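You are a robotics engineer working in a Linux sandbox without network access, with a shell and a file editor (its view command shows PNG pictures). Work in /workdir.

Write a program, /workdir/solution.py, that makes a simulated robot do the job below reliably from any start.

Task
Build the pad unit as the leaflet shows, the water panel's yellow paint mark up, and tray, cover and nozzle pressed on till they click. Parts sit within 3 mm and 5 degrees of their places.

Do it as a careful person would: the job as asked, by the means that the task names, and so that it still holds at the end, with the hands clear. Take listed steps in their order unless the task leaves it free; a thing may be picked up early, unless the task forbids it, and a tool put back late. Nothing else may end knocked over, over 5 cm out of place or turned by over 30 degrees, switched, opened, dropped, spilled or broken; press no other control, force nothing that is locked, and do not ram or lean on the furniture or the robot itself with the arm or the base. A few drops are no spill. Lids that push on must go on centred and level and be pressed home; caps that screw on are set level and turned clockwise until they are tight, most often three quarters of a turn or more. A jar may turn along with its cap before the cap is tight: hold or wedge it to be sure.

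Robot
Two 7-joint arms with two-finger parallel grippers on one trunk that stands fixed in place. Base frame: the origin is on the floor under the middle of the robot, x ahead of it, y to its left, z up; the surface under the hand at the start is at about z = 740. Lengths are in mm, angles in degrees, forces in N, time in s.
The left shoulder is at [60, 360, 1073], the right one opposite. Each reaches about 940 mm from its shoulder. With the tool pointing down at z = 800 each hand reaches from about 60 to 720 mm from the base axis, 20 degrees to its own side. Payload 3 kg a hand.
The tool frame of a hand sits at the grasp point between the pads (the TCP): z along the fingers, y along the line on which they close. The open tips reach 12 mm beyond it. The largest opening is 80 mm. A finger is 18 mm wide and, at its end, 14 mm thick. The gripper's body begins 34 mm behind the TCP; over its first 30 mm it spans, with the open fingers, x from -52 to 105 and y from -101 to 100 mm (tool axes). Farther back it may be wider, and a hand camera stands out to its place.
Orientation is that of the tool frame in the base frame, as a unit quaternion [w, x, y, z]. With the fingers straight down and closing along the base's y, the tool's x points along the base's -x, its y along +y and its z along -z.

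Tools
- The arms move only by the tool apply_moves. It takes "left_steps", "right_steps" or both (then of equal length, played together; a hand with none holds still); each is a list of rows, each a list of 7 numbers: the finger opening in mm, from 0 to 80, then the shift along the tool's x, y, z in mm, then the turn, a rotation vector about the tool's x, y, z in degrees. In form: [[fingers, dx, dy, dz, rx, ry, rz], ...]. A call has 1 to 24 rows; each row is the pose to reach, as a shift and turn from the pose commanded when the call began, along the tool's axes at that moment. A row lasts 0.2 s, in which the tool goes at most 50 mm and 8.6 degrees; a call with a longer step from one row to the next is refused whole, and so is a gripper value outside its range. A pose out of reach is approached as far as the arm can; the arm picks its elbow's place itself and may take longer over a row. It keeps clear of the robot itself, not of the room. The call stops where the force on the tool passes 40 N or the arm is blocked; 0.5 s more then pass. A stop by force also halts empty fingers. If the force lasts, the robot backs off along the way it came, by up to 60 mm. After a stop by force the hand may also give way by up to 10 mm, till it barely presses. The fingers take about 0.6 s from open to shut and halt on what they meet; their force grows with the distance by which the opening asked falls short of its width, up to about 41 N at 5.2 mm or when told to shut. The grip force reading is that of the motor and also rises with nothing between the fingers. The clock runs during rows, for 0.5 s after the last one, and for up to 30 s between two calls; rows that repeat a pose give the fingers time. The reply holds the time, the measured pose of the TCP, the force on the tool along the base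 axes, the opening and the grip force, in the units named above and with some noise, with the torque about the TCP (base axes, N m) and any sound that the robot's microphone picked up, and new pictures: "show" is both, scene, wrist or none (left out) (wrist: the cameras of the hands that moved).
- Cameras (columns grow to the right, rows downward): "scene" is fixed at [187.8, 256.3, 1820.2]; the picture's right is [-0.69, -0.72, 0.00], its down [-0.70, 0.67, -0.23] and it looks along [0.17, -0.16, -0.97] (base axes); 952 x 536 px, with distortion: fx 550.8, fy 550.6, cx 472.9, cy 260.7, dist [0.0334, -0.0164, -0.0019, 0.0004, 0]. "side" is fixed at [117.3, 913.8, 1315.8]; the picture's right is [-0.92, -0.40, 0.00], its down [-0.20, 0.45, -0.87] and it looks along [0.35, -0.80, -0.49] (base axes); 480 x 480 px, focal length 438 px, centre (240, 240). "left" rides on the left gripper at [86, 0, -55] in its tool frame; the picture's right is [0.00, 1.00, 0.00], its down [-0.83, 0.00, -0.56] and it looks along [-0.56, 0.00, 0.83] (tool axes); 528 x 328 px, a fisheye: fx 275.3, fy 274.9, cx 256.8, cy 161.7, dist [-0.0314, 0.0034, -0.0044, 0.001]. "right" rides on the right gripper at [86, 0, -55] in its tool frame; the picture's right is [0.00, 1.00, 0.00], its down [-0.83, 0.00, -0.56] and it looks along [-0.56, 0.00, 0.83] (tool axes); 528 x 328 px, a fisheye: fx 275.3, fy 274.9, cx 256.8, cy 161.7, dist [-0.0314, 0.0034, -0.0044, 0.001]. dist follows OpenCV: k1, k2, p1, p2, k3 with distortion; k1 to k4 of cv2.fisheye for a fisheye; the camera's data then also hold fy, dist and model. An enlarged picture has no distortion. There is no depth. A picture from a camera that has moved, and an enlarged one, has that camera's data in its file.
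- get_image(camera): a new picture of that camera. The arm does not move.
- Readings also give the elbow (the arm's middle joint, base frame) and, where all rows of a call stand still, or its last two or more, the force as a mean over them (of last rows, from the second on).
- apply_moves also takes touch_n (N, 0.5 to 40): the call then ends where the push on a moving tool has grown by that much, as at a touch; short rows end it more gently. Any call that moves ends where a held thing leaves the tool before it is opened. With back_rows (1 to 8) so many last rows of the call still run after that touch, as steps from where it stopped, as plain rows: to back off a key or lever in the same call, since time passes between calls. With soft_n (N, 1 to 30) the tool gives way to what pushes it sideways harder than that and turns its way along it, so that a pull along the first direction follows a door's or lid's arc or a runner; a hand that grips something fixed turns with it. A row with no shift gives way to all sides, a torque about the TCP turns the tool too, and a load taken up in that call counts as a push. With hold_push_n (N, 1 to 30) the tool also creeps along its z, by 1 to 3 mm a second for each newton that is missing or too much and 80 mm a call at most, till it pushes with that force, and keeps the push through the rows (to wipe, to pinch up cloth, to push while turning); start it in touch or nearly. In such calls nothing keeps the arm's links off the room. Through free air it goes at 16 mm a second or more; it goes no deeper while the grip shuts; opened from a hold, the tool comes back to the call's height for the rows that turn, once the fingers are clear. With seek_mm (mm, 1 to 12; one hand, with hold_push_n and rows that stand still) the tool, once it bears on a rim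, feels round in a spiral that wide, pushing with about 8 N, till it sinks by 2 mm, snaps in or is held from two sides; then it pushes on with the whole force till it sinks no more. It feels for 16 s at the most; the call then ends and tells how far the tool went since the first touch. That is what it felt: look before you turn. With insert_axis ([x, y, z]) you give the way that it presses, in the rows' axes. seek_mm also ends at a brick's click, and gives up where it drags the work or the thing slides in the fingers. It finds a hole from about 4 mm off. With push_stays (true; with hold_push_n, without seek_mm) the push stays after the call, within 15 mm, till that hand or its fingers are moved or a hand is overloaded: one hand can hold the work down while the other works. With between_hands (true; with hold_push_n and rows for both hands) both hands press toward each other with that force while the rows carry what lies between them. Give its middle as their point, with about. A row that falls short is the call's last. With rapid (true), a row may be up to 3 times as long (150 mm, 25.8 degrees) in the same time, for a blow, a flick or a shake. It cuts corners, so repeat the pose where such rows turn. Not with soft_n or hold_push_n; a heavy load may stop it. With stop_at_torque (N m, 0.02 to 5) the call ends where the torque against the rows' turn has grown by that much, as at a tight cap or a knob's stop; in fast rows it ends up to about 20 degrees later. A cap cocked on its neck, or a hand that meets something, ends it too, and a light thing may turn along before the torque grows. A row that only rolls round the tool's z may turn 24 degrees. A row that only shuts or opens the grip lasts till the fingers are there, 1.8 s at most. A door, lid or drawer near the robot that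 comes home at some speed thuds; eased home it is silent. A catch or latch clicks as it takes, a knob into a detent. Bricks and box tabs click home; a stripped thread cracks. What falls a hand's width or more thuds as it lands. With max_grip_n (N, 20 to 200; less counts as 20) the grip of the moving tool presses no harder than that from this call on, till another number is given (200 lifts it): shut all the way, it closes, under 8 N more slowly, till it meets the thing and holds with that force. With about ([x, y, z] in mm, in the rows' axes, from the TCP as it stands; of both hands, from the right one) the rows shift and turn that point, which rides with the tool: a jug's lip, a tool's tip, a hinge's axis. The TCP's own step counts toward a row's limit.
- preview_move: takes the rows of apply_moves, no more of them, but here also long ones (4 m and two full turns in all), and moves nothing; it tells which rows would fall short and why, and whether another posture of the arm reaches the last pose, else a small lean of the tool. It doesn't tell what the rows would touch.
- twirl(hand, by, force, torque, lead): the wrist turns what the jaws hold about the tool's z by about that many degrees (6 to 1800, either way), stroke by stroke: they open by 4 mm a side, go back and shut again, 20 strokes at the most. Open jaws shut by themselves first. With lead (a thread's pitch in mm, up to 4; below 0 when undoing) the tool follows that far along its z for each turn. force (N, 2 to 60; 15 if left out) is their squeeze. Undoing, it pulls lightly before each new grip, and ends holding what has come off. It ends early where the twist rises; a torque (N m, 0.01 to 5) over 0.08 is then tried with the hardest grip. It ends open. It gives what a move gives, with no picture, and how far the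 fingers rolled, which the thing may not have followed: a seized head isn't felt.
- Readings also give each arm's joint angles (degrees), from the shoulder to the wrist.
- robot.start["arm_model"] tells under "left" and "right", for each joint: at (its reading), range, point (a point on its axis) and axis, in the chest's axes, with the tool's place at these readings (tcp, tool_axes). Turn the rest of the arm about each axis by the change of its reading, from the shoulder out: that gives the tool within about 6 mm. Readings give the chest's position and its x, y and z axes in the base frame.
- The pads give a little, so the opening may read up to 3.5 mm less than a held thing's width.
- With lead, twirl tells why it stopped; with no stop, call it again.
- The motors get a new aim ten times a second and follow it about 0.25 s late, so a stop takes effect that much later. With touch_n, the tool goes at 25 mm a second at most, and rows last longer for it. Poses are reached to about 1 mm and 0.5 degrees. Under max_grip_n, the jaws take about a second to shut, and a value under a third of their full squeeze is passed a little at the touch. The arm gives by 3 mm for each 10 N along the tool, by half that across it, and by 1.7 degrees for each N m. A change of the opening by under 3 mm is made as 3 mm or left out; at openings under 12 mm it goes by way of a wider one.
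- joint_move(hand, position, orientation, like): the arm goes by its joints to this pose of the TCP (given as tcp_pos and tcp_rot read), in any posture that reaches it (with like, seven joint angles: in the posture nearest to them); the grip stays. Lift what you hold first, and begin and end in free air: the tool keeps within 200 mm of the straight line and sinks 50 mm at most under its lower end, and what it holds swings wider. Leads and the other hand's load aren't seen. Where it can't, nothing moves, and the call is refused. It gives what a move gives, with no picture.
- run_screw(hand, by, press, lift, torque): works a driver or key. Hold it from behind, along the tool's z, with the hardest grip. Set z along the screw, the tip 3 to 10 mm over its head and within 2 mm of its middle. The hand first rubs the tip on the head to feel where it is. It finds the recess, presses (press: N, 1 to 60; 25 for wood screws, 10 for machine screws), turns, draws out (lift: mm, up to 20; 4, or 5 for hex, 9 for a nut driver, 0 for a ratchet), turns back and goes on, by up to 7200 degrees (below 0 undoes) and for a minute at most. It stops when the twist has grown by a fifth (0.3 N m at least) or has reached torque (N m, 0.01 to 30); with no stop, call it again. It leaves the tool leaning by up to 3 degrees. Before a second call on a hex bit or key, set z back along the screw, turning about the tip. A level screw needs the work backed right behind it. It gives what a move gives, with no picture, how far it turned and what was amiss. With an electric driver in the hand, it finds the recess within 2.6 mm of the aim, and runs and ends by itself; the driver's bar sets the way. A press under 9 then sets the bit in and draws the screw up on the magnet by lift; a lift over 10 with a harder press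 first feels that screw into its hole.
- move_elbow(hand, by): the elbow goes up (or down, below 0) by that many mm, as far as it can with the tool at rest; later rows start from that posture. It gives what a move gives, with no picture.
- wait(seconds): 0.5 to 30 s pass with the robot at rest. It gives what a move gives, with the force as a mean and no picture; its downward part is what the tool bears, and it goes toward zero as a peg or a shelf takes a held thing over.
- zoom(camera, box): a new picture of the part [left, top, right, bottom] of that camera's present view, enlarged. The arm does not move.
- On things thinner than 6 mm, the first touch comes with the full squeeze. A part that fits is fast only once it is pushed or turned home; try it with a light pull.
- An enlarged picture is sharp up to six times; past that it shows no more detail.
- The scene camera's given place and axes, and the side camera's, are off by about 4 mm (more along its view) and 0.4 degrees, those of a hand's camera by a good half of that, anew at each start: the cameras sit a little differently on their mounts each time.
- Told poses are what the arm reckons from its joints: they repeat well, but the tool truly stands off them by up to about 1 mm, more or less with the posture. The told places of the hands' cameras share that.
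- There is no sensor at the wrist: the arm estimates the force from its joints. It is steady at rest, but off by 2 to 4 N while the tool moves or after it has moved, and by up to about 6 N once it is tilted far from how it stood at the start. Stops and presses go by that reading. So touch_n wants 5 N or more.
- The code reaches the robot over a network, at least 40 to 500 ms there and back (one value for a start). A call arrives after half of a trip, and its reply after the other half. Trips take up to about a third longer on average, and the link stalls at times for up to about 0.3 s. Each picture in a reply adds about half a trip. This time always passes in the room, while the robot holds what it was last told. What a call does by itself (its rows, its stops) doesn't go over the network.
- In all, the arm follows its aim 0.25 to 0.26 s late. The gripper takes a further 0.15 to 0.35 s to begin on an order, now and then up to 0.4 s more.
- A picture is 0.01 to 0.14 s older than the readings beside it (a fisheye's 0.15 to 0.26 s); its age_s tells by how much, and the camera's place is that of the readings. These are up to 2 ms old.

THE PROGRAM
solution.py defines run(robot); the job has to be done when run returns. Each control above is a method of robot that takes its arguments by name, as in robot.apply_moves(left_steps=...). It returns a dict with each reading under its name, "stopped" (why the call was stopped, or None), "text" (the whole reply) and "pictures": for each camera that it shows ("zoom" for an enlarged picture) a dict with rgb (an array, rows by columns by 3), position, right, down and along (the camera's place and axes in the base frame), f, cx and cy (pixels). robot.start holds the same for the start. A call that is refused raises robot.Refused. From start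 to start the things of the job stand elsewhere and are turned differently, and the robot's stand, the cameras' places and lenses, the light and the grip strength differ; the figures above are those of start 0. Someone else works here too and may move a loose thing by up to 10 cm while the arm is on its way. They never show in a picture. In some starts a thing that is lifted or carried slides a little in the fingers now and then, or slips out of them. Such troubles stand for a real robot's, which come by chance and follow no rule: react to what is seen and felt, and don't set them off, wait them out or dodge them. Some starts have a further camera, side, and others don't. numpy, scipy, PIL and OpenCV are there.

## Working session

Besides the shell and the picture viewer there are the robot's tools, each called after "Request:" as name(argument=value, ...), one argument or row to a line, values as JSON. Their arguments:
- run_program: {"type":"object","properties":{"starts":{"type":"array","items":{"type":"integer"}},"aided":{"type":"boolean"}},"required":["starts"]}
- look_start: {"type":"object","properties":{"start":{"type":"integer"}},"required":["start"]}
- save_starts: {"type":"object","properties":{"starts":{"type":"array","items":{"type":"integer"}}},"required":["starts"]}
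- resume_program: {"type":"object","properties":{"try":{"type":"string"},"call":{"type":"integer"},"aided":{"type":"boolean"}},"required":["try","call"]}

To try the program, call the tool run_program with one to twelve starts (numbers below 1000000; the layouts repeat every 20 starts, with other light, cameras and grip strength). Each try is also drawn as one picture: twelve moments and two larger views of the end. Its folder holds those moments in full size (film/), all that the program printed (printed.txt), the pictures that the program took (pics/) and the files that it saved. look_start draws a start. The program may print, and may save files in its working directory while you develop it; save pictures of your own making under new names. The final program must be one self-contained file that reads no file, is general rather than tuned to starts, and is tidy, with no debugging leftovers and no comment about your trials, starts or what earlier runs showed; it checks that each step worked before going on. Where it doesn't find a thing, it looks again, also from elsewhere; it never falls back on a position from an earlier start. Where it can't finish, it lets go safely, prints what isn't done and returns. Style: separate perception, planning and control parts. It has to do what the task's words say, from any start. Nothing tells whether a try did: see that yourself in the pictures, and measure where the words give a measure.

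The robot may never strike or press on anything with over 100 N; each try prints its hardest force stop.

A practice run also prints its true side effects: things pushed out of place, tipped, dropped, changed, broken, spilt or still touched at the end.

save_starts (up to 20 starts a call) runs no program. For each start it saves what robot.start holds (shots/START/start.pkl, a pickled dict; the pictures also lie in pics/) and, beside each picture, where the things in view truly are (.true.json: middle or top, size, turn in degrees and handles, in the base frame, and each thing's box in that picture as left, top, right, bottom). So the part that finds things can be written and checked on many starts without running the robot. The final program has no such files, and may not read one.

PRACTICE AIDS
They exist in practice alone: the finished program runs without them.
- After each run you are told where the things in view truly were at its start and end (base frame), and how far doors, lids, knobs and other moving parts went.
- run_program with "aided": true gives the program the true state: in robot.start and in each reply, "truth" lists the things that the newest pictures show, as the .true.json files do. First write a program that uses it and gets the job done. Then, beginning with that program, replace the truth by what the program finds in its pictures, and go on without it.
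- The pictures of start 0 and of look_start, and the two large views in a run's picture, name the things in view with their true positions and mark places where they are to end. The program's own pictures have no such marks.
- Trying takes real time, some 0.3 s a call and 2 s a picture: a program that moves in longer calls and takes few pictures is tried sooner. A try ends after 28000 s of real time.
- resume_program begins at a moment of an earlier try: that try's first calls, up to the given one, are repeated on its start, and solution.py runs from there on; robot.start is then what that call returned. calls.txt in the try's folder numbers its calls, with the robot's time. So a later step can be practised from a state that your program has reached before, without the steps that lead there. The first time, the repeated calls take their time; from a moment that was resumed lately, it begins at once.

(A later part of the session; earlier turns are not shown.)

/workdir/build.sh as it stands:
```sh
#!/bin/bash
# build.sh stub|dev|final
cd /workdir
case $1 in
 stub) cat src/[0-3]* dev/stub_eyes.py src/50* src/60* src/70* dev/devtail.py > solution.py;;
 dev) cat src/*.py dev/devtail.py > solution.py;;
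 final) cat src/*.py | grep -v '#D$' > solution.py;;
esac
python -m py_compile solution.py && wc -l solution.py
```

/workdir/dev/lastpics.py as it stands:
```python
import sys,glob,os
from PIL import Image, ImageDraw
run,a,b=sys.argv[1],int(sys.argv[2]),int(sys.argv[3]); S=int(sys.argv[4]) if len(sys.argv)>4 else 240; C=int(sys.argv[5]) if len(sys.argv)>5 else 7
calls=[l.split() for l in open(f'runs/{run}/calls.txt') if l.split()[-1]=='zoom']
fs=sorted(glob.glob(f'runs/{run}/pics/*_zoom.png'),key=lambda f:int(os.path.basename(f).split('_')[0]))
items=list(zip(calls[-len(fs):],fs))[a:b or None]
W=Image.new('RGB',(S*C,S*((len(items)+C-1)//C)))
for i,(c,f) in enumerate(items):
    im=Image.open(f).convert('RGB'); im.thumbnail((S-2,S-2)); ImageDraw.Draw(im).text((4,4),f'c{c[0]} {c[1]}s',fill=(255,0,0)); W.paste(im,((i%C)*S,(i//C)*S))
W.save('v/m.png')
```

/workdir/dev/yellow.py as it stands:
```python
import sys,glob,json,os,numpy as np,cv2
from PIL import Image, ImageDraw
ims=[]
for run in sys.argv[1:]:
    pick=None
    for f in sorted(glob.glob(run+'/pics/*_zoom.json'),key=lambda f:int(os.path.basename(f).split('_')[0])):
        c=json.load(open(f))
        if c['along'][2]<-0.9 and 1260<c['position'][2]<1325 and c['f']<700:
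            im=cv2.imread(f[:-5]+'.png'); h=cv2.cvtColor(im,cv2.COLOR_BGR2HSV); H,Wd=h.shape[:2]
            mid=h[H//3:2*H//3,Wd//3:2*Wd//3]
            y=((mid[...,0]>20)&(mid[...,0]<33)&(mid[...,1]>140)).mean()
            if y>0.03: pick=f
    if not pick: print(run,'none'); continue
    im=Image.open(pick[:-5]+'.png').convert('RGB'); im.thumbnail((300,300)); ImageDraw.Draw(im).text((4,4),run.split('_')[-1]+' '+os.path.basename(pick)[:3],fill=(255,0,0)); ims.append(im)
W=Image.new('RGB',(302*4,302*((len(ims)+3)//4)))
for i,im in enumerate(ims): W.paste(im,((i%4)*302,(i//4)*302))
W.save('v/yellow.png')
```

Request:
run_program(
  starts=[137,138,139,140,141,142,143,144,145,146,147,148],
)

```text
start 137: the program ran to its end; ended at 630 s after 486 calls; force stops 0; side effects: none; picture: runs/044_start137/film.png
truly, at the start (base frame, mm): drain strainer middle [496.0, -321.0, 764.0], turned -108.0 degrees; short pad frame middle [579.0, 207.0, 780.0], turned -90.0 degrees; small water panel middle [580.0, -430.0, 878.0], turned -32.0 degrees; black water tray middle [475.0, -92.0, 777.0], turned -122.0 degrees; splash cover middle [605.0, 207.0, 765.0], turned 0.0 degrees; feed nozzle middle [617.0, -379.0, 762.0], turned -120.0 degrees; drain base middle [640.0, -115.0, 804.0], turned -90.0 degrees; pad kit board middle [580.0, -70.0, 761.0], turned -90.0 degrees; pad leaflet middle [901.0, 147.0, 873.0], turned -89.0 degrees
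truly, at the end (base frame, mm): drain strainer middle [639.0, -115.0, 770.0], turned -56.0 degrees; short pad frame middle [640.0, -115.0, 933.0], turned -90.0 degrees; small water panel middle [640.0, -115.0, 938.0], turned -90.0 degrees; black water tray middle [640.0, -115.0, 1065.0], turned -90.0 degrees; splash cover middle [640.0, -115.0, 1096.0], turned -90.0 degrees; feed nozzle middle [640.0, -115.0, 1117.0], turned 90.0 degrees
The pad unit is built.

start 138: the program ran to its end; ended at 738 s after 493 calls; force stops 0; side effects: none; picture: runs/044_start138/film.png
truly, at the start (base frame, mm): drain strainer middle [484.0, -157.0, 764.0], turned -58.0 degrees; short pad frame middle [529.0, 357.0, 780.0], turned -90.0 degrees; small water panel middle [530.0, -280.0, 878.0], turned -31.0 degrees; black water tray middle [430.0, 35.0, 777.0], turned -90.0 degrees; splash cover middle [555.0, 357.0, 765.0], turned 0.0 degrees; feed nozzle middle [494.0, 8.0, 762.0], turned -71.0 degrees; drain base middle [590.0, 35.0, 804.0], turned -90.0 degrees; pad kit board middle [530.0, 80.0, 761.0], turned -90.0 degrees; pad leaflet middle [887.0, 173.0, 873.0], turned -73.0 degrees
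truly, at the end (base frame, mm): drain strainer middle [590.0, 35.0, 770.0], turned -1.0 degrees; short pad frame middle [591.0, 35.0, 933.0], turned -90.0 degrees; small water panel middle [590.0, 35.0, 938.0], turned -90.0 degrees; black water tray middle [591.0, 35.0, 1065.0], turned -90.0 degrees; splash cover middle [591.0, 35.0, 1096.0], turned -90.0 degrees; feed nozzle middle [591.0, 35.0, 1117.0], turned 90.0 degrees
Trouble: the fingers met something on the way to a part.
Trouble: the tray slipped out of the fingers.
Trouble: the nozzle has rolled in the fingers.
The pad unit is built.

start 139: the program ran to its end; ended at 576 s after 425 calls; force stops 0; side effects: none; picture: runs/044_start139/film.png
truly, at the start (base frame, mm): drain strainer middle [359.0, -186.0, 764.0], turned 89.0 degrees; short pad frame middle [429.0, 307.0, 780.0], turned -90.0 degrees; small water panel middle [430.0, -330.0, 878.0], turned -59.0 degrees; black water tray middle [306.0, 0.0, 777.0], turned -68.0 degrees; splash cover middle [455.0, 307.0, 765.0], turned 0.0 degrees; feed nozzle middle [311.0, -198.0, 762.0], turned 95.0 degrees; pad leaflet middle [808.0, 156.0, 873.0], turned -97.0 degrees; blue work t-shirt middle [658.0, -508.0, 788.0], its own corners (two of the hem, then the upper outer ends) [[649.0, -415.0, 749.0], [677.0, -518.0, 746.0], [528.0, -427.0, 756.0], [717.0, -439.0, 745.0]], the middle of its top edge [626.0, -617.0, 749.0], 12% lying open; drain base middle [490.0, -15.0, 804.0], turned -90.0 degrees; white laundry tote middle [635.0, -516.0, 777.0], turned -180.0 degrees; red lead middle [681.0, 501.0, 743.0]; red plug middle [524.0, 488.0, 747.0], turned -90.0 degrees; pad kit board middle [430.0, 30.0, 761.0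], turned -90.0 degrees; red plug middle [524.0, 512.0, 747.0], turned -90.0 degrees
truly, at the end (base frame, mm): drain strainer middle [491.0, -15.0, 770.0], turned 77.0 degrees; short pad frame middle [491.0, -13.0, 933.0], turned -90.0 degrees; small water panel middle [490.0, -13.0, 938.0], turned 90.0 degrees; black water tray middle [491.0, -13.0, 1065.0], turned -90.0 degrees; splash cover middle [491.0, -13.0, 1096.0], turned -90.0 degrees; feed nozzle middle [491.0, -13.0, 1117.0], turned 89.0 degrees
The pad unit is built.

start 140: the program ran to its end; ended at 519 s after 427 calls; force stops 0; side effects: none; picture: runs/044_start140/film.png
truly, at the start (base frame, mm): drain strainer middle [353.0, -117.0, 764.0], turned -45.0 degrees; short pad frame middle [429.0, 407.0, 780.0], turned -90.0 degrees; small water panel middle [430.0, -230.0, 878.0], turned -30.0 degrees; black water tray middle [323.0, 119.0, 777.0], turned 72.0 degrees; splash cover middle [455.0, 407.0, 765.0], turned 0.0 degrees; feed nozzle middle [475.0, -163.0, 762.0], turned -156.0 degrees; drain base middle [490.0, 85.0, 804.0], turned -90.0 degrees; pad kit board middle [430.0, 130.0, 761.0], turned -90.0 degrees; blue work t-shirt middle [658.0, -408.0, 788.0], its own corners (two of the hem, then the upper outer ends) [[649.0, -315.0, 749.0], [677.0, -418.0, 746.0], [528.0, -327.0, 756.0], [717.0, -339.0, 745.0]], the middle of its top edge [626.0, -517.0, 749.0], 12% lying open; pad leaflet middle [794.0, 247.0, 873.0], turned -97.0 degrees; white laundry tote middle [635.0, -416.0, 777.0], turned -180.0 degrees
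truly, at the end (base frame, mm): drain strainer middle [491.0, 85.0, 770.0], turned -13.0 degrees; short pad frame middle [490.0, 87.0, 933.0], turned -90.0 degrees; small water panel middle [489.0, 87.0, 938.0], turned -90.0 degrees; black water tray middle [490.0, 87.0, 1065.0], turned -90.0 degrees; splash cover middle [490.0, 87.0, 1096.0], turned -90.0 degrees; feed nozzle middle [490.0, 87.0, 1117.0], turned 90.0 degrees
The pad unit is built.

start 141: the program ran to its end; ended at 750 s after 525 calls; force stops 0; side effects: none; picture: runs/044_start141/film.png
truly, at the start (base frame, mm): drain strainer middle [398.0, -201.0, 764.0], turned -165.0 degrees; short pad frame middle [529.0, 357.0, 780.0], turned -90.0 degrees; small water panel middle [530.0, -280.0, 878.0], turned -35.0 degrees; black water tray middle [474.0, -12.0, 777.0], turned -97.0 degrees; splash cover middle [555.0, 357.0, 765.0], turned 0.0 degrees; feed nozzle middle [471.0, -180.0, 762.0], turned -66.0 degrees; blue work t-shirt middle [758.0, -458.0, 788.0], its own corners (two of the hem, then the upper outer ends) [[749.0, -365.0, 749.0], [777.0, -469.0, 746.0], [628.0, -378.0, 756.0], [817.0, -389.0, 745.0]], the middle of its top edge [725.0, -567.0, 749.0], 12% lying open; drain base middle [590.0, 35.0, 804.0], turned -90.0 degrees; pad leaflet middle [868.0, 298.0, 873.0], turned -85.0 degrees; white laundry tote middle [735.0, -466.0, 777.0], turned -180.0 degrees; pad kit board middle [530.0, 80.0, 761.0], turned -90.0 degrees
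truly, at the end (base frame, mm): drain strainer middle [590.0, 36.0, 770.0], turned -101.0 degrees; short pad frame middle [591.0, 35.0, 933.0], turned -90.0 degrees; small water panel middle [590.0, 35.0, 938.0], turned -90.0 degrees; black water tray middle [591.0, 35.0, 1065.0], turned -90.0 degrees; splash cover middle [591.0, 35.0, 1096.0], turned -90.0 degrees; feed nozzle middle [591.0, 35.0, 1117.0], turned 91.0 degrees
Trouble: the fingers met something on the way to a part.
Trouble: the panel did not sit well.
The pad unit is built.

start 142: the program ran to its end; ended at 622 s after 476 calls; force stops 0; side effects: none; picture: runs/044_start142/film.png
truly, at the start (base frame, mm): drain strainer middle [486.0, -315.0, 764.0], turned 78.0 degrees; short pad frame middle [579.0, 207.0, 780.0], turned -90.0 degrees; small water panel middle [580.0, -430.0, 878.0], turned -37.0 degrees; black water tray middle [448.0, -145.0, 777.0], turned -85.0 degrees; splash cover middle [605.0, 207.0, 765.0], turned 0.0 degrees; feed nozzle middle [565.0, -12.0, 762.0], turned 179.0 degrees; drain base middle [640.0, -115.0, 804.0], turned -90.0 degrees; pad kit board middle [580.0, -70.0, 761.0], turned -90.0 degrees; pad leaflet middle [916.0, 32.0, 873.0], turned -81.0 degrees; red plug middle [674.0, 388.0, 747.0], turned -90.0 degrees; red plug middle [674.0, 412.0, 747.0], turned -90.0 degrees
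truly, at the end (base frame, mm): drain strainer middle [640.0, -115.0, 770.0], turned 131.0 degrees; short pad frame middle [640.0, -115.0, 933.0], turned -90.0 degrees; small water panel middle [641.0, -115.0, 938.0], turned -90.0 degrees; black water tray middle [640.0, -115.0, 1065.0], turned -90.0 degrees; splash cover middle [640.0, -115.0, 1096.0], turned -90.0 degrees; feed nozzle middle [640.0, -115.0, 1117.0], turned 90.0 degrees
The pad unit is built.

start 143: the program ran to its end; ended at 608 s after 456 calls; force stops 0; side effects: none; picture: runs/044_start143/film.png
truly, at the start (base frame, mm): drain strainer middle [491.0, -212.0, 764.0], turned -103.0 degrees; short pad frame middle [529.0, 357.0, 780.0], turned -90.0 degrees; small water panel middle [530.0, -280.0, 878.0], turned -32.0 degrees; black water tray middle [430.0, 35.0, 777.0], turned -90.0 degrees; splash cover middle [555.0, 357.0, 765.0], turned 0.0 degrees; feed nozzle middle [513.0, -92.0, 762.0], turned -69.0 degrees; drain base middle [590.0, 35.0, 804.0], turned -90.0 degrees; pad kit board middle [530.0, 80.0, 761.0], turned -90.0 degrees; pad leaflet middle [861.0, 260.0, 873.0], turned -80.0 degrees
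truly, at the end (base frame, mm): drain strainer middle [590.0, 36.0, 770.0], turned -7.0 degrees; short pad frame middle [591.0, 37.0, 933.0], turned -90.0 degrees; small water panel middle [590.0, 37.0, 938.0], turned -90.0 degrees; black water tray middle [591.0, 37.0, 1065.0], turned -90.0 degrees; splash cover middle [591.0, 37.0, 1096.0], turned -90.0 degrees; feed nozzle middle [591.0, 37.0, 1117.0], turned 90.0 degrees
The pad unit is built.

start 144: the program ran to its end; ended at 811 s after 499 calls; force stops 0; side effects: none; picture: runs/044_start144/film.png
truly, at the start (base frame, mm): drain strainer middle [528.0, -350.0, 764.0], turned 52.0 degrees; short pad frame middle [479.0, 207.0, 780.0], turned -90.0 degrees; small water panel middle [480.0, -430.0, 878.0], turned -28.0 degrees; black water tray middle [378.0, -150.0, 777.0], turned 97.0 degrees; splash cover middle [505.0, 207.0, 765.0], turned 0.0 degrees; feed nozzle middle [466.0, -132.0, 762.0], turned 87.0 degrees; drain base middle [540.0, -115.0, 804.0], turned -90.0 degrees; pad kit board middle [480.0, -70.0, 761.0], turned -90.0 degrees
truly, at the end (base frame, mm): drain strainer middle [541.0, -115.0, 770.0], turned 82.0 degrees; short pad frame middle [540.0, -113.0, 933.0], turned -90.0 degrees; small water panel middle [539.0, -114.0, 938.0], turned -90.0 degrees; black water tray middle [540.0, -113.0, 1065.0], turned -90.0 degrees; splash cover middle [540.0, -113.0, 1096.0], turned -90.0 degrees; feed nozzle middle [540.0, -113.0, 1117.0], turned 90.0 degrees
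The pad unit is built.

start 145: the program ran to its end; ended at 578 s after 430 calls; force stops 0; side effects: none; picture: runs/044_start145/film.png
truly, at the start (base frame, mm): drain strainer middle [414.0, -208.0, 764.0], turned 7.0 degrees; short pad frame middle [479.0, 307.0, 780.0], turned -90.0 degrees; small water panel middle [480.0, -330.0, 878.0], turned -64.0 degrees; black water tray middle [349.0, -38.0, 777.0], turned 102.0 degrees; splash cover middle [505.0, 307.0, 765.0], turned 0.0 degrees; feed nozzle middle [368.0, -265.0, 762.0], turned -73.0 degrees; drain base middle [540.0, -15.0, 804.0], turned -90.0 degrees; pad kit board middle [480.0, 30.0, 761.0], turned -90.0 degrees; blue work t-shirt middle [708.0, -508.0, 788.0], its own corners (two of the hem, then the upper outer ends) [[699.0, -415.0, 749.0], [727.0, -519.0, 746.0], [578.0, -428.0, 756.0], [767.0, -439.0, 745.0]], the middle of its top edge [675.0, -617.0, 749.0], 12% lying open; white laundry tote middle [685.0, -516.0, 777.0], turned -180.0 degrees; pad leaflet middle [832.0, 147.0, 873.0], turned -99.0 degrees
truly, at the end (base frame, mm): drain strainer middle [540.0, -15.0, 770.0], turned 65.0 degrees; short pad frame middle [541.0, -13.0, 933.0], turned -90.0 degrees; small water panel middle [540.0, -13.0, 938.0], turned -90.0 degrees; black water tray middle [541.0, -13.0, 1065.0], turned -90.0 degrees; splash cover middle [541.0, -13.0, 1096.0], turned -90.0 degrees; feed nozzle middle [541.0, -13.0, 1117.0], turned 89.0 degrees
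The pad unit is built.

start 146: the program ran to its end; ended at 693 s after 496 calls; force stops 0; side effects: none; picture: runs/044_start146/film.png
truly, at the start (base frame, mm): drain strainer middle [298.0, -209.0, 764.0], turned -23.0 degrees; short pad frame middle [429.0, 357.0, 780.0], turned -90.0 degrees; small water panel middle [430.0, -280.0, 878.0], turned -40.0 degrees; black water tray middle [330.0, 35.0, 777.0], turned -90.0 degrees; splash cover middle [455.0, 357.0, 765.0], turned 0.0 degrees; feed nozzle middle [393.0, -139.0, 762.0], turned 38.0 degrees; pad leaflet middle [725.0, 214.0, 873.0], turned -93.0 degrees; drain base middle [490.0, 35.0, 804.0], turned -90.0 degrees; pad kit board middle [430.0, 80.0, 761.0], turned -90.0 degrees; blue work t-shirt middle [658.0, -458.0, 788.0], its own corners (two of the hem, then the upper outer ends) [[649.0, -365.0, 749.0], [677.0, -469.0, 746.0], [528.0, -378.0, 756.0], [717.0, -389.0, 745.0]], the middle of its top edge [625.0, -567.0, 749.0], 12% lying open; white laundry tote middle [635.0, -466.0, 777.0], turned -180.0 degrees
truly, at the end (base frame, mm): drain strainer middle [491.0, 34.0, 770.0], turned 35.0 degrees; short pad frame middle [491.0, 34.0, 933.0], turned -90.0 degrees; small water panel middle [490.0, 34.0, 938.0], turned 90.0 degrees; black water tray middle [491.0, 34.0, 1065.0], turned -90.0 degrees; splash cover middle [491.0, 34.0, 1096.0], turned -90.0 degrees; feed nozzle middle [491.0, 34.0, 1117.0], turned 150.0 degrees
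Trouble: the strainer slipped out of the fingers.
Trouble: the nozzle slipped out of the fingers.
The pad unit is built.

start 147: the program ran to its end; ended at 634 s after 462 calls; force stops 0; side effects: none; picture: runs/044_start147/film.png
truly, at the start (base frame, mm): drain strainer middle [464.0, -275.0, 764.0], turned -105.0 degrees; short pad frame middle [529.0, 257.0, 780.0], turned -90.0 degrees; small water panel middle [530.0, -380.0, 878.0], turned -31.0 degrees; black water tray middle [430.0, -65.0, 777.0], turned -90.0 degrees; splash cover middle [555.0, 257.0, 765.0], turned 0.0 degrees; feed nozzle middle [560.0, -312.0, 762.0], turned -16.0 degrees; pad leaflet middle [848.0, 132.0, 873.0], turned -99.0 degrees; drain base middle [590.0, -65.0, 804.0], turned -90.0 degrees; pad kit board middle [530.0, -20.0, 761.0], turned -90.0 degrees
truly, at the end (base frame, mm): drain strainer middle [589.0, -64.0, 770.0], turned -82.0 degrees; short pad frame middle [590.0, -64.0, 933.0], turned -90.0 degrees; small water panel middle [590.0, -64.0, 938.0], turned -90.0 degrees; black water tray middle [590.0, -64.0, 1065.0], turned -90.0 degrees; splash cover middle [590.0, -64.0, 1096.0], turned -90.0 degrees; feed nozzle middle [590.0, -64.0, 1117.0], turned 90.0 degrees
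The pad unit is built.

start 148: the program ran to its end; ended at 646 s after 446 calls; force stops 0; side effects: none; picture: runs/044_start148/film.png
truly, at the start (base frame, mm): drain strainer middle [564.0, -323.0, 764.0], turned 104.0 degrees; short pad frame middle [529.0, 257.0, 780.0], turned -90.0 degrees; small water panel middle [530.0, -380.0, 878.0], turned -34.0 degrees; black water tray middle [430.0, -65.0, 777.0], turned -90.0 degrees; splash cover middle [555.0, 257.0, 765.0], turned 0.0 degrees; feed nozzle middle [473.0, -232.0, 762.0], turned 66.0 degrees; pad kit board middle [530.0, -20.0, 761.0], turned -90.0 degrees; drain base middle [590.0, -65.0, 804.0], turned -90.0 degrees; blue work t-shirt middle [758.0, -558.0, 788.0], its own corners (two of the hem, then the upper outer ends) [[749.0, -465.0, 749.0], [777.0, -569.0, 746.0], [628.0, -478.0, 756.0], [817.0, -489.0, 745.0]], the middle of its top edge [725.0, -667.0, 749.0], 12% lying open; white laundry tote middle [735.0, -566.0, 777.0], turned -180.0 degrees
truly, at the end (base frame, mm): drain strainer middle [591.0, -65.0, 770.0], turned 174.0 degrees; short pad frame middle [591.0, -65.0, 933.0], turned -90.0 degrees; small water panel middle [591.0, -65.0, 938.0], turned -90.0 degrees; black water tray middle [591.0, -65.0, 1065.0], turned -90.0 degrees; splash cover middle [591.0, -65.0, 1096.0], turned -90.0 degrees; feed nozzle middle [591.0, -65.0, 1117.0], turned 90.0 degrees
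The pad unit is built.
```

```bash
cd /workdir && cmp solution.py runs/044_start148/solution.py && echo same; export OMP_NUM_THREADS=1; python dev/yellow.py runs/044_start*
```

```text
same
```

View /workdir/v/yellow.png

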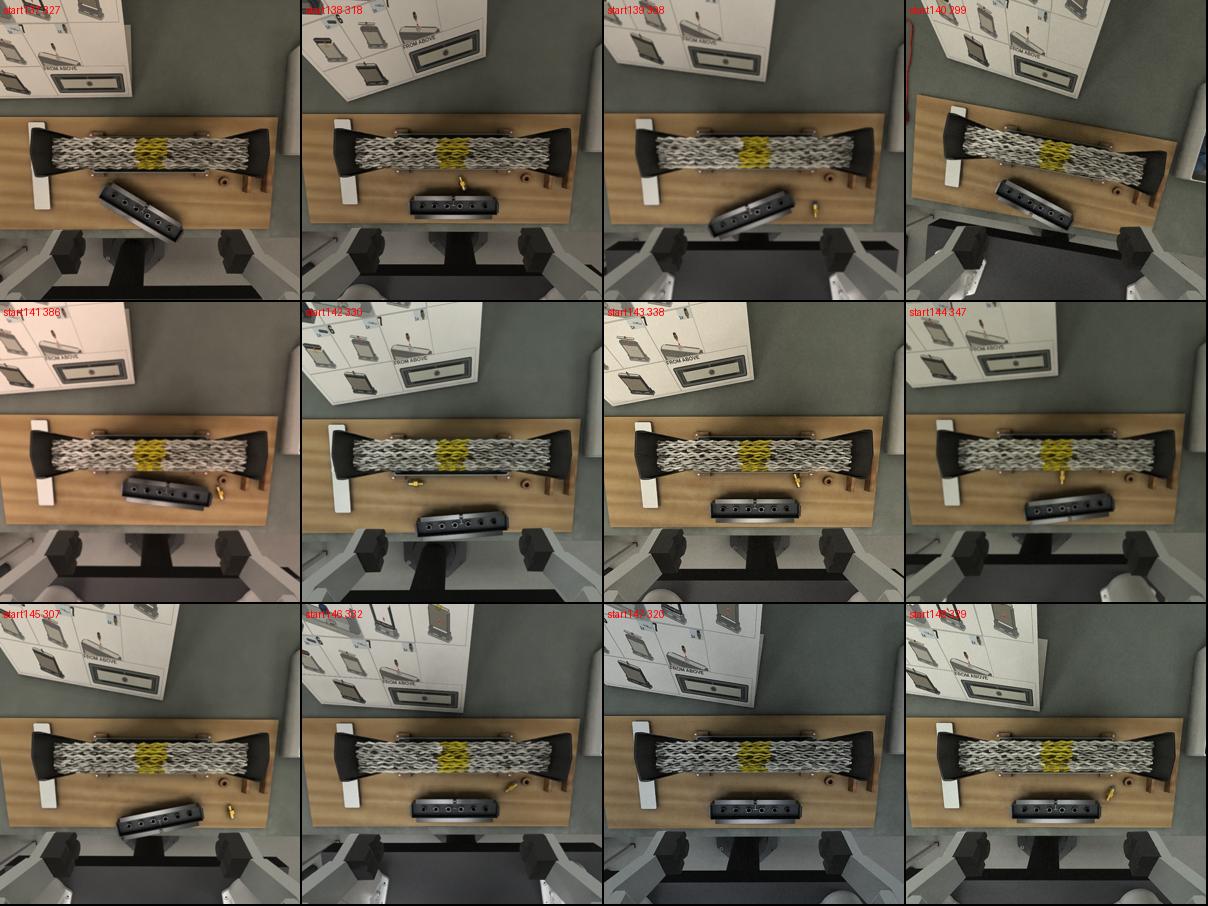

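Request:
run_program(
  starts=[149,150,151,152,153,154,155,156],
)

```text
start 149: the program ran to its end; ended at 660 s after 512 calls; force stops 0; side effects: none; picture: runs/045_start149/film.png
truly, at the start (base frame, mm): drain strainer middle [468.0, -330.0, 764.0], turned -101.0 degrees; short pad frame middle [429.0, 207.0, 780.0], turned -90.0 degrees; small water panel middle [430.0, -430.0, 878.0], turned -29.0 degrees; black water tray middle [370.0, -82.0, 777.0], turned 95.0 degrees; splash cover middle [455.0, 207.0, 765.0], turned 0.0 degrees; feed nozzle middle [316.0, -275.0, 762.0], turned 12.0 degrees; drain base middle [490.0, -115.0, 804.0], turned -90.0 degrees; pad kit board middle [430.0, -70.0, 761.0], turned -90.0 degrees; pad leaflet middle [800.0, 21.0, 873.0], turned -101.0 degrees
truly, at the end (base frame, mm): drain strainer middle [490.0, -115.0, 770.0], turned -52.0 degrees; short pad frame middle [489.0, -114.0, 933.0], turned -90.0 degrees; small water panel middle [489.0, -114.0, 938.0], turned -90.0 degrees; black water tray middle [489.0, -114.0, 1065.0], turned -90.0 degrees; splash cover middle [489.0, -114.0, 1096.0], turned -90.0 degrees; feed nozzle middle [489.0, -113.0, 1117.0], turned 89.0 degrees
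Trouble: the fingers met something on the way to a part.
The pad unit is built.

start 150: the program ran to its end; ended at 719 s after 521 calls; force stops 0; side effects: none; picture: runs/045_start150/film.png
truly, at the start (base frame, mm): drain strainer middle [514.0, -214.0, 764.0], turned 37.0 degrees; short pad frame middle [579.0, 307.0, 780.0], turned -90.0 degrees; small water panel middle [580.0, -330.0, 878.0], turned -32.0 degrees; black water tray middle [480.0, -15.0, 777.0], turned -90.0 degrees; splash cover middle [605.0, 307.0, 765.0], turned 0.0 degrees; feed nozzle middle [600.0, -259.0, 762.0], turned -70.0 degrees; pad kit board middle [580.0, 30.0, 761.0], turned -90.0 degrees; drain base middle [640.0, -15.0, 804.0], turned -90.0 degrees
truly, at the end (base frame, mm): drain strainer middle [640.0, -15.0, 770.0], turned 90.0 degrees; short pad frame middle [641.0, -13.0, 933.0], turned -90.0 degrees; small water panel middle [641.0, -14.0, 938.0], turned -90.0 degrees; black water tray middle [641.0, -13.0, 1065.0], turned -90.0 degrees; splash cover middle [641.0, -13.0, 1096.0], turned -90.0 degrees; feed nozzle middle [640.0, -14.0, 1117.0], turned 90.0 degrees
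Trouble: the tray is no longer where it was.
The pad unit is built.

start 151: the program ran to its end; ended at 699 s after 543 calls; force stops 0; side effects: none; picture: runs/045_start151/film.png
truly, at the start (base frame, mm): drain strainer middle [349.0, -269.0, 764.0], turned 159.0 degrees; short pad frame middle [429.0, 307.0, 780.0], turned -90.0 degrees; small water panel middle [430.0, -330.0, 878.0], turned -41.0 degrees; black water tray middle [330.0, -15.0, 777.0], turned -90.0 degrees; splash cover middle [455.0, 307.0, 765.0], turned 0.0 degrees; feed nozzle middle [374.0, -217.0, 762.0], turned 16.0 degrees; drain base middle [490.0, -15.0, 804.0], turned -90.0 degrees; pad leaflet middle [781.0, 225.0, 873.0], turned -93.0 degrees; pad kit board middle [430.0, 30.0, 761.0], turned -90.0 degrees; blue work t-shirt middle [658.0, -508.0, 788.0], its own corners (two of the hem, then the upper outer ends) [[649.0, -415.0, 749.0], [677.0, -518.0, 746.0], [528.0, -427.0, 756.0], [717.0, -439.0, 745.0]], the middle of its top edge [626.0, -617.0, 749.0], 12% lying open; white laundry tote middle [635.0, -516.0, 777.0], turned -180.0 degrees
truly, at the end (base frame, mm): drain strainer middle [491.0, -15.0, 770.0], turned -135.0 degrees; short pad frame middle [490.0, -13.0, 933.0], turned -90.0 degrees; small water panel middle [490.0, -13.0, 938.0], turned 90.0 degrees; black water tray middle [490.0, -13.0, 1065.0], turned -90.0 degrees; splash cover middle [490.0, -13.0, 1096.0], turned -89.0 degrees; feed nozzle middle [490.0, -13.0, 1117.0], turned 91.0 degrees
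Trouble: the cover slipped out of the fingers.
Trouble: the nozzle slipped out of the fingers.
The pad unit is built.

start 152: the program ran to its end; ended at 531 s after 423 calls; force stops 0; side effects: none; picture: runs/045_start152/film.png
truly, at the start (base frame, mm): drain strainer middle [308.0, -264.0, 764.0], turned 61.0 degrees; short pad frame middle [429.0, 257.0, 780.0], turned -90.0 degrees; small water panel middle [430.0, -380.0, 878.0], turned -33.0 degrees; black water tray middle [330.0, -65.0, 777.0], turned -90.0 degrees; splash cover middle [455.0, 257.0, 765.0], turned 0.0 degrees; feed nozzle middle [462.0, -297.0, 762.0], turned 7.0 degrees; drain base middle [490.0, -65.0, 804.0], turned -90.0 degrees; pad kit board middle [430.0, -20.0, 761.0], turned -90.0 degrees; blue work t-shirt middle [658.0, -558.0, 788.0], its own corners (two of the hem, then the upper outer ends) [[649.0, -465.0, 749.0], [677.0, -568.0, 746.0], [528.0, -477.0, 756.0], [717.0, -489.0, 745.0]], the middle of its top edge [626.0, -667.0, 749.0], 12% lying open
truly, at the end (base frame, mm): drain strainer middle [490.0, -65.0, 770.0], turned 103.0 degrees; short pad frame middle [491.0, -64.0, 933.0], turned -90.0 degrees; small water panel middle [490.0, -65.0, 938.0], turned -90.0 degrees; black water tray middle [491.0, -64.0, 1065.0], turned -90.0 degrees; splash cover middle [491.0, -64.0, 1096.0], turned -90.0 degrees; feed nozzle middle [491.0, -65.0, 1117.0], turned 90.0 degrees
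The pad unit is built.

start 153: the program ran to its end; ended at 432 s after 319 calls; force stops 0; side effects: none; picture: runs/045_start153/film.png
truly, at the start (base frame, mm): drain strainer middle [321.0, -253.0, 764.0], turned 105.0 degrees; short pad frame middle [429.0, 307.0, 780.0], turned -90.0 degrees; small water panel middle [430.0, -330.0, 878.0], turned -36.0 degrees; black water tray middle [326.0, -59.0, 777.0], turned -71.0 degrees; splash cover middle [455.0, 307.0, 765.0], turned 0.0 degrees; feed nozzle middle [460.0, -272.0, 762.0], turned 175.0 degrees; pad leaflet middle [788.0, 201.0, 873.0], turned -79.0 degrees; drain base middle [490.0, -15.0, 804.0], turned -90.0 degrees; blue work t-shirt middle [658.0, -508.0, 788.0], its own corners (two of the hem, then the upper outer ends) [[649.0, -415.0, 749.0], [677.0, -518.0, 746.0], [528.0, -427.0, 756.0], [717.0, -439.0, 745.0]], the middle of its top edge [626.0, -617.0, 749.0], 12% lying open; white laundry tote middle [635.0, -516.0, 777.0], turned -180.0 degrees; pad kit board middle [430.0, 30.0, 761.0], turned -90.0 degrees
truly, at the end (base frame, mm): drain strainer middle [302.0, -248.0, 764.0], turned 85.0 degrees; short pad frame middle [429.0, 307.0, 780.0], turned -90.0 degrees; small water panel middle [430.0, -330.0, 878.0], turned -38.0 degrees; black water tray middle [326.0, -59.0, 777.0], turned -71.0 degrees; splash cover middle [455.0, 307.0, 765.0], turned 0.0 degrees; feed nozzle middle [460.0, -272.0, 762.0], turned 175.0 degrees
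Trouble: the strainer has not gone down to its seat.
Trouble: the strainer has not gone down to its seat.
Trouble: the strainer has not gone down to its seat.
Trouble: the strainer has not gone down to its seat.
Trouble: the strainer has not gone down to its seat.
Trouble: the strainer has not gone down to its seat.
Trouble: no free way for the left hand.
Trouble: no free way for the left hand.
Trouble: the fingers met something on the way to a part.
Trouble: the strainer has not gone down to its seat.
Not mounted: strainer, frame, panel, tray, cover, nozzle

start 154: the program ran to its end; ended at 590 s after 479 calls; force stops 0; side effects: none; picture: runs/045_start154/film.png
truly, at the start (base frame, mm): drain strainer middle [501.0, -175.0, 764.0], turned 177.0 degrees; short pad frame middle [529.0, 307.0, 780.0], turned -90.0 degrees; small water panel middle [530.0, -330.0, 878.0], turned -33.0 degrees; black water tray middle [414.0, -68.0, 777.0], turned -85.0 degrees; splash cover middle [555.0, 307.0, 765.0], turned 0.0 degrees; feed nozzle middle [574.0, -202.0, 762.0], turned -98.0 degrees; drain base middle [590.0, -15.0, 804.0], turned -90.0 degrees; blue work t-shirt middle [758.0, -508.0, 788.0], its own corners (two of the hem, then the upper outer ends) [[749.0, -414.0, 749.0], [777.0, -518.0, 746.0], [628.0, -427.0, 756.0], [817.0, -439.0, 745.0]], the middle of its top edge [726.0, -617.0, 749.0], 12% lying open; pad kit board middle [530.0, 30.0, 761.0], turned -90.0 degrees; white laundry tote middle [735.0, -516.0, 777.0], turned -180.0 degrees
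truly, at the end (base frame, mm): drain strainer middle [591.0, -15.0, 770.0], turned 174.0 degrees; short pad frame middle [591.0, -13.0, 933.0], turned -90.0 degrees; small water panel middle [591.0, -14.0, 938.0], turned -90.0 degrees; black water tray middle [591.0, -13.0, 1065.0], turned -90.0 degrees; splash cover middle [591.0, -13.0, 1096.0], turned -89.0 degrees; feed nozzle middle [591.0, -13.0, 1117.0], turned 90.0 degrees
The pad unit is built.

start 155: the program ran to its end; ended at 629 s after 448 calls; force stops 0; side effects: none; picture: runs/045_start155/film.png
truly, at the start (base frame, mm): drain strainer middle [408.0, -252.0, 764.0], turned -25.0 degrees; short pad frame middle [529.0, 257.0, 780.0], turned -90.0 degrees; small water panel middle [530.0, -380.0, 878.0], turned -32.0 degrees; black water tray middle [430.0, -65.0, 777.0], turned -90.0 degrees; splash cover middle [555.0, 257.0, 765.0], turned 0.0 degrees; feed nozzle middle [580.0, -328.0, 762.0], turned -147.0 degrees; pad kit board middle [530.0, -20.0, 761.0], turned -90.0 degrees; drain base middle [590.0, -65.0, 804.0], turned -90.0 degrees
truly, at the end (base frame, mm): drain strainer middle [590.0, -65.0, 770.0], turned 26.0 degrees; short pad frame middle [590.0, -65.0, 933.0], turned -90.0 degrees; small water panel middle [589.0, -66.0, 938.0], turned -90.0 degrees; black water tray middle [590.0, -65.0, 1065.0], turned -90.0 degrees; splash cover middle [590.0, -65.0, 1096.0], turned 90.0 degrees; feed nozzle middle [590.0, -65.0, 1117.0], turned 90.0 degrees
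Trouble: the cover slipped out of the fingers.
The pad unit is built.

start 156: the program ran to its end; ended at 248 s after 226 calls; force stops 7, the hardest at 47 N; side effects: yellow control lead a on the floor; yellow control lead b on the floor; green control lead a on the floor; green control lead b on the floor; blue control lead a on the floor; blue control lead b on the floor; picture: runs/045_start156/film.png
truly, at the start (base frame, mm): drain strainer middle [364.0, -120.0, 764.0], turned 161.0 degrees; short pad frame middle [429.0, 407.0, 780.0], turned -90.0 degrees; small water panel middle [430.0, -230.0, 878.0], turned -32.0 degrees; black water tray middle [330.0, 85.0, 777.0], turned -90.0 degrees; splash cover middle [455.0, 407.0, 765.0], turned 0.0 degrees; feed nozzle middle [457.0, -180.0, 762.0], turned 69.0 degrees; pad leaflet middle [766.0, 297.0, 873.0], turned -99.0 degrees; drain base middle [490.0, 85.0, 804.0], turned -90.0 degrees; blue work t-shirt middle [658.0, -408.0, 788.0], its own corners (two of the hem, then the upper outer ends) [[649.0, -315.0, 749.0], [677.0, -418.0, 746.0], [528.0, -327.0, 756.0], [717.0, -339.0, 745.0]], the middle of its top edge [626.0, -517.0, 749.0], 12% lying open; white laundry tote middle [635.0, -416.0, 777.0], turned -180.0 degrees; pad kit board middle [430.0, 130.0, 761.0], turned -90.0 degrees
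truly, at the end (base frame, mm): drain strainer middle [343.0, 67.0, 764.0], turned 161.0 degrees; short pad frame middle [406.0, 595.0, 780.0], turned -90.0 degrees; small water panel middle [404.0, 3.0, 887.0], turned 90.0 degrees; black water tray middle [307.0, 274.0, 777.0], turned -90.0 degrees; splash cover middle [431.0, 597.0, 765.0], turned 0.0 degrees; feed nozzle middle [435.0, 9.0, 762.0], turned 76.0 degrees
Trouble: the right hand was stopped: stopped (right hand): the force on the tool passed its limit at 40 N (the readings are from after the stop); the commanded pose is now the measured one.
Trouble: the right hand was stopped: stopped (right hand): the force on the tool passed its limit at 40 N (the readings are from after the stop); the commanded pose is now the measured one.
Trouble: the left hand was stopped: stopped (left hand): the force on the tool passed its limit at 40 N (the readings are from after the stop); the commanded pose is now the measured one.
Trouble: the right hand was stopped: stopped (right hand): the force on the tool passed its limit at 47 N (the readings are from after the stop); the commanded pose is now the measured one.
Trouble: the right hand was stopped: stopped (right hand): the force on the tool passed its limit at 40 N (the readings are from after the stop); the commanded pose is now the measured one.
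Trouble: there is no room to grasp the strainer.
Trouble: there is no room to grasp the strainer.
Trouble: the right hand was stopped: stopped (right hand): the force on the tool passed its limit at 43 N (the readings are from after the stop); the commanded pose is now the measured one.
Trouble: the left hand was stopped: stopped (left hand): the force on the tool passed its limit at 40 N (the readings are from after the stop); the commanded pose is now the measured one.
Trouble: the strainer is no longer where it was.
Not mounted: strainer, frame, panel, tray, cover, nozzle
```

View /workdir/runs/045_start156/film.png

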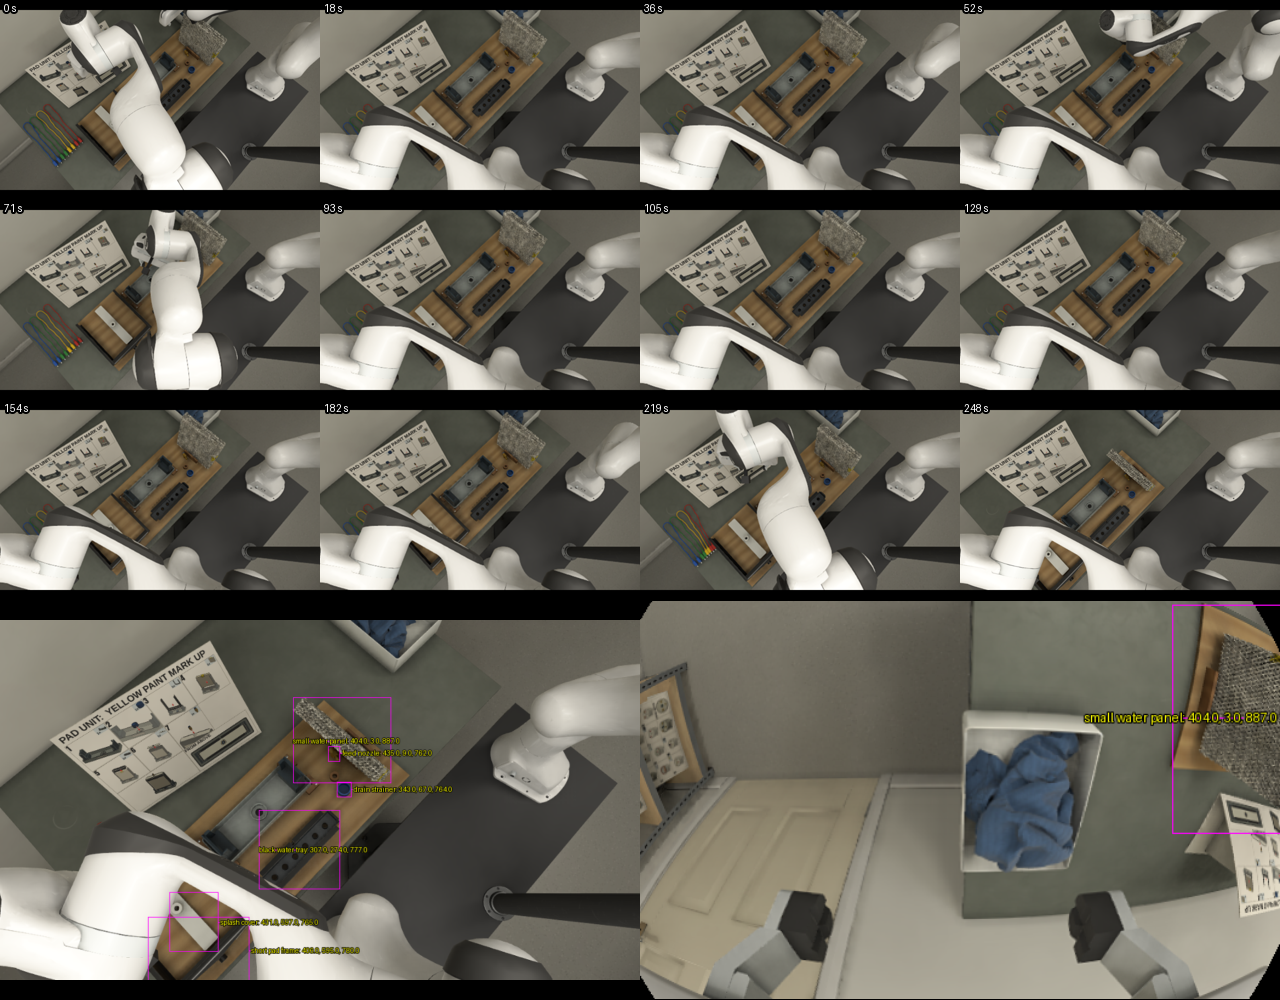

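```bash
cd /workdir; sed -n '1,70p' runs/045_start156/calls.txt | cut -c1-150 | awk '{printf "%s | ", $0}'; ls runs/045_start156/pics | head -20 | tr '\n' ' '
```

```text
1 1.6 s apply_moves | 2 3.7 s apply_moves | 3 6.2 s joint_move | 4 8.3 s joint_move | 5 9.7 s joint_move | 6 10.8 s wait | 7 10.8 s zoom | 8 10.9 s zoom | 9 11.1 s zoom | 10 12.3 s zoom | 11 12.5 s zoom | 12 13.9 s zoom | 13 14.1 s zoom | 14 14.4 s zoom | 15 15.3 s zoom | 16 16.7 s zoom | 17 16.9 s zoom | 18 17.1 s zoom | 19 18.1 s zoom | 20 18.3 s zoom | 21 18.6 s zoom | 22 19.6 s zoom | 23 19.9 s zoom | 24 20.3 s zoom | 25 20.6 s zoom | 26 21.1 s zoom | 27 21.2 s zoom | 28 21.3 s zoom | 29 21.9 s zoom | 30 22.2 s zoom | 31 22.3 s zoom | 32 22.9 s zoom | 33 23.1 s zoom | 34 23.4 s zoom | 35 23.6 s zoom | 36 23.8 s zoom | 37 24.0 s zoom | 38 25.5 s zoom | 39 29.1 s joint_move | 40 31.0 s joint_move | 41 32.1 s wait | 42 32.1 s zoom | 43 33.5 s zoom | 44 36.2 s joint_move | 45 38.9 s joint_move | 46 41.7 s joint_move | 47 42.8 s wait | 48 42.9 s zoom | 49 46.8 s joint_move | 50 49.4 s joint_move | 51 51.1 s joint_move | 52 52.1 s wait | 53 52.2 s zoom | 54 56.4 s joint_move | 55 58.0 s joint_move | 56 60.0 s joint_move | 57 61.0 s wait | 58 61.1 s zoom | 59 64.6 s joint_move | 60 66.2 s joint_move | 61 67.2 s wait | 62 67.3 s zoom | 63 70.8 s joint_move | 64 72.5 s joint_move | 65 73.5 s wait | 66 73.6 s zoom | 67 75.1 s zoom | 68 75.7 s zoom | 69 81.3 s joint_move | 70 83.7 s joint_move | 000_left.json 000_left.png 000_right.json 000_right.png 000_scene.json 000_scene.png 000_side.json 000_side.png 008_zoom.json 008_zoom.png 009_zoom.json 009_zoom.png 010_zoom.json 010_zoom.png 011_zoom.json 011_zoom.png 013_zoom.json 013_zoom.png 014_zoom.json 014_zoom.png 
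```

```bash
cd /workdir && ./build.sh dev && python dev/lastpics.py 045_start156 0 14 320 5
```

```text
2656 solution.py
```

Request:
run_program(
  starts=[156,153],
  aided=true,
)

```text
start 156: the program ran to its end; ended at 350 s after 261 calls; force stops 7, the hardest at 53 N; side effects: none; picture: runs/046_start156/film.png
truly, at the start (base frame, mm): drain strainer middle [364.0, -120.0, 764.0], turned 161.0 degrees; short pad frame middle [429.0, 407.0, 780.0], turned -90.0 degrees; small water panel middle [430.0, -230.0, 878.0], turned -32.0 degrees; black water tray middle [330.0, 85.0, 777.0], turned -90.0 degrees; splash cover middle [455.0, 407.0, 765.0], turned 0.0 degrees; feed nozzle middle [457.0, -180.0, 762.0], turned 69.0 degrees; pad leaflet middle [766.0, 297.0, 873.0], turned -99.0 degrees; drain base middle [490.0, 85.0, 804.0], turned -90.0 degrees; blue work t-shirt middle [658.0, -408.0, 788.0], its own corners (two of the hem, then the upper outer ends) [[649.0, -315.0, 749.0], [677.0, -418.0, 746.0], [528.0, -327.0, 756.0], [717.0, -339.0, 745.0]], the middle of its top edge [626.0, -517.0, 749.0], 12% lying open; white laundry tote middle [635.0, -416.0, 777.0], turned -180.0 degrees; pad kit board middle [430.0, 130.0, 761.0], turned -90.0 degrees
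truly, at the end (base frame, mm): drain strainer middle [365.0, -119.0, 764.0], turned 160.0 degrees; short pad frame middle [429.0, 407.0, 780.0], turned -90.0 degrees; small water panel middle [422.0, -230.0, 878.0], turned -87.0 degrees; black water tray middle [330.0, 85.0, 777.0], turned -90.0 degrees; splash cover middle [455.0, 407.0, 765.0], turned 0.0 degrees; feed nozzle middle [457.0, -181.0, 762.0], turned 69.0 degrees
Trouble: the fingers met something on the way to a part.
Trouble: the fingers met something on the way to a part.
Trouble: the right hand was stopped: stopped (right hand): the force on the tool passed its limit at 44 N (the readings are from after the stop); the commanded pose is now the measured one.
Trouble: the right hand was stopped: stopped (right hand): the force on the tool passed its limit at 48 N (the readings are from after the stop); the commanded pose is now the measured one.
Trouble: the right hand was stopped: stopped (right hand): the force on the tool passed its limit at 44 N (the readings are from after the stop); the commanded pose is now the measured one.
Trouble: the fingers met something on the way to a part.
Trouble: the right hand was stopped: stopped (right hand): the force on the tool passed its limit at 40 N (the readings are from after the stop); the commanded pose is now the measured one.
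Trouble: the right hand was stopped: stopped (right hand): the force on the tool passed its limit at 53 N (the readings are from after the stop); the commanded pose is now the measured one.
Trouble: the right hand was stopped: stopped (right hand): the force on the tool passed its limit at 44 N (the readings are from after the stop); the commanded pose is now the measured one.
Trouble: the right hand was stopped: stopped (right hand): the force on the tool passed its limit at 40 N (the readings are from after the stop); the commanded pose is now the measured one.
Not mounted: strainer, frame, panel, tray, cover, nozzle

start 153: the program ran to its end; ended at 777 s after 570 calls; force stops 0; side effects: none; picture: runs/046_start153/film.png
truly, at the start (base frame, mm): drain strainer middle [321.0, -253.0, 764.0], turned 105.0 degrees; short pad frame middle [429.0, 307.0, 780.0], turned -90.0 degrees; small water panel middle [430.0, -330.0, 878.0], turned -36.0 degrees; black water tray middle [326.0, -59.0, 777.0], turned -71.0 degrees; splash cover middle [455.0, 307.0, 765.0], turned 0.0 degrees; feed nozzle middle [460.0, -272.0, 762.0], turned 175.0 degrees; pad leaflet middle [788.0, 201.0, 873.0], turned -79.0 degrees; drain base middle [490.0, -15.0, 804.0], turned -90.0 degrees; blue work t-shirt middle [658.0, -508.0, 788.0], its own corners (two of the hem, then the upper outer ends) [[649.0, -415.0, 749.0], [677.0, -518.0, 746.0], [528.0, -427.0, 756.0], [717.0, -439.0, 745.0]], the middle of its top edge [626.0, -617.0, 749.0], 12% lying open; white laundry tote middle [635.0, -516.0, 777.0], turned -180.0 degrees; pad kit board middle [430.0, 30.0, 761.0], turned -90.0 degrees
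truly, at the end (base frame, mm): drain strainer middle [490.0, -15.0, 770.0], turned 137.0 degrees; short pad frame middle [490.0, -16.0, 933.0], turned -90.0 degrees; small water panel middle [490.0, -15.0, 938.0], turned 90.0 degrees; black water tray middle [490.0, -16.0, 1065.0], turned -90.0 degrees; splash cover middle [490.0, -16.0, 1096.0], turned -90.0 degrees; feed nozzle middle [490.0, -16.0, 1117.0], turned 90.0 degrees
Trouble: the strainer has not gone down to its seat.
Trouble: the strainer has not gone down to its seat.
Trouble: the panel did not sit well.
Trouble: the cover slipped out of the fingers.
The pad unit is built.
```

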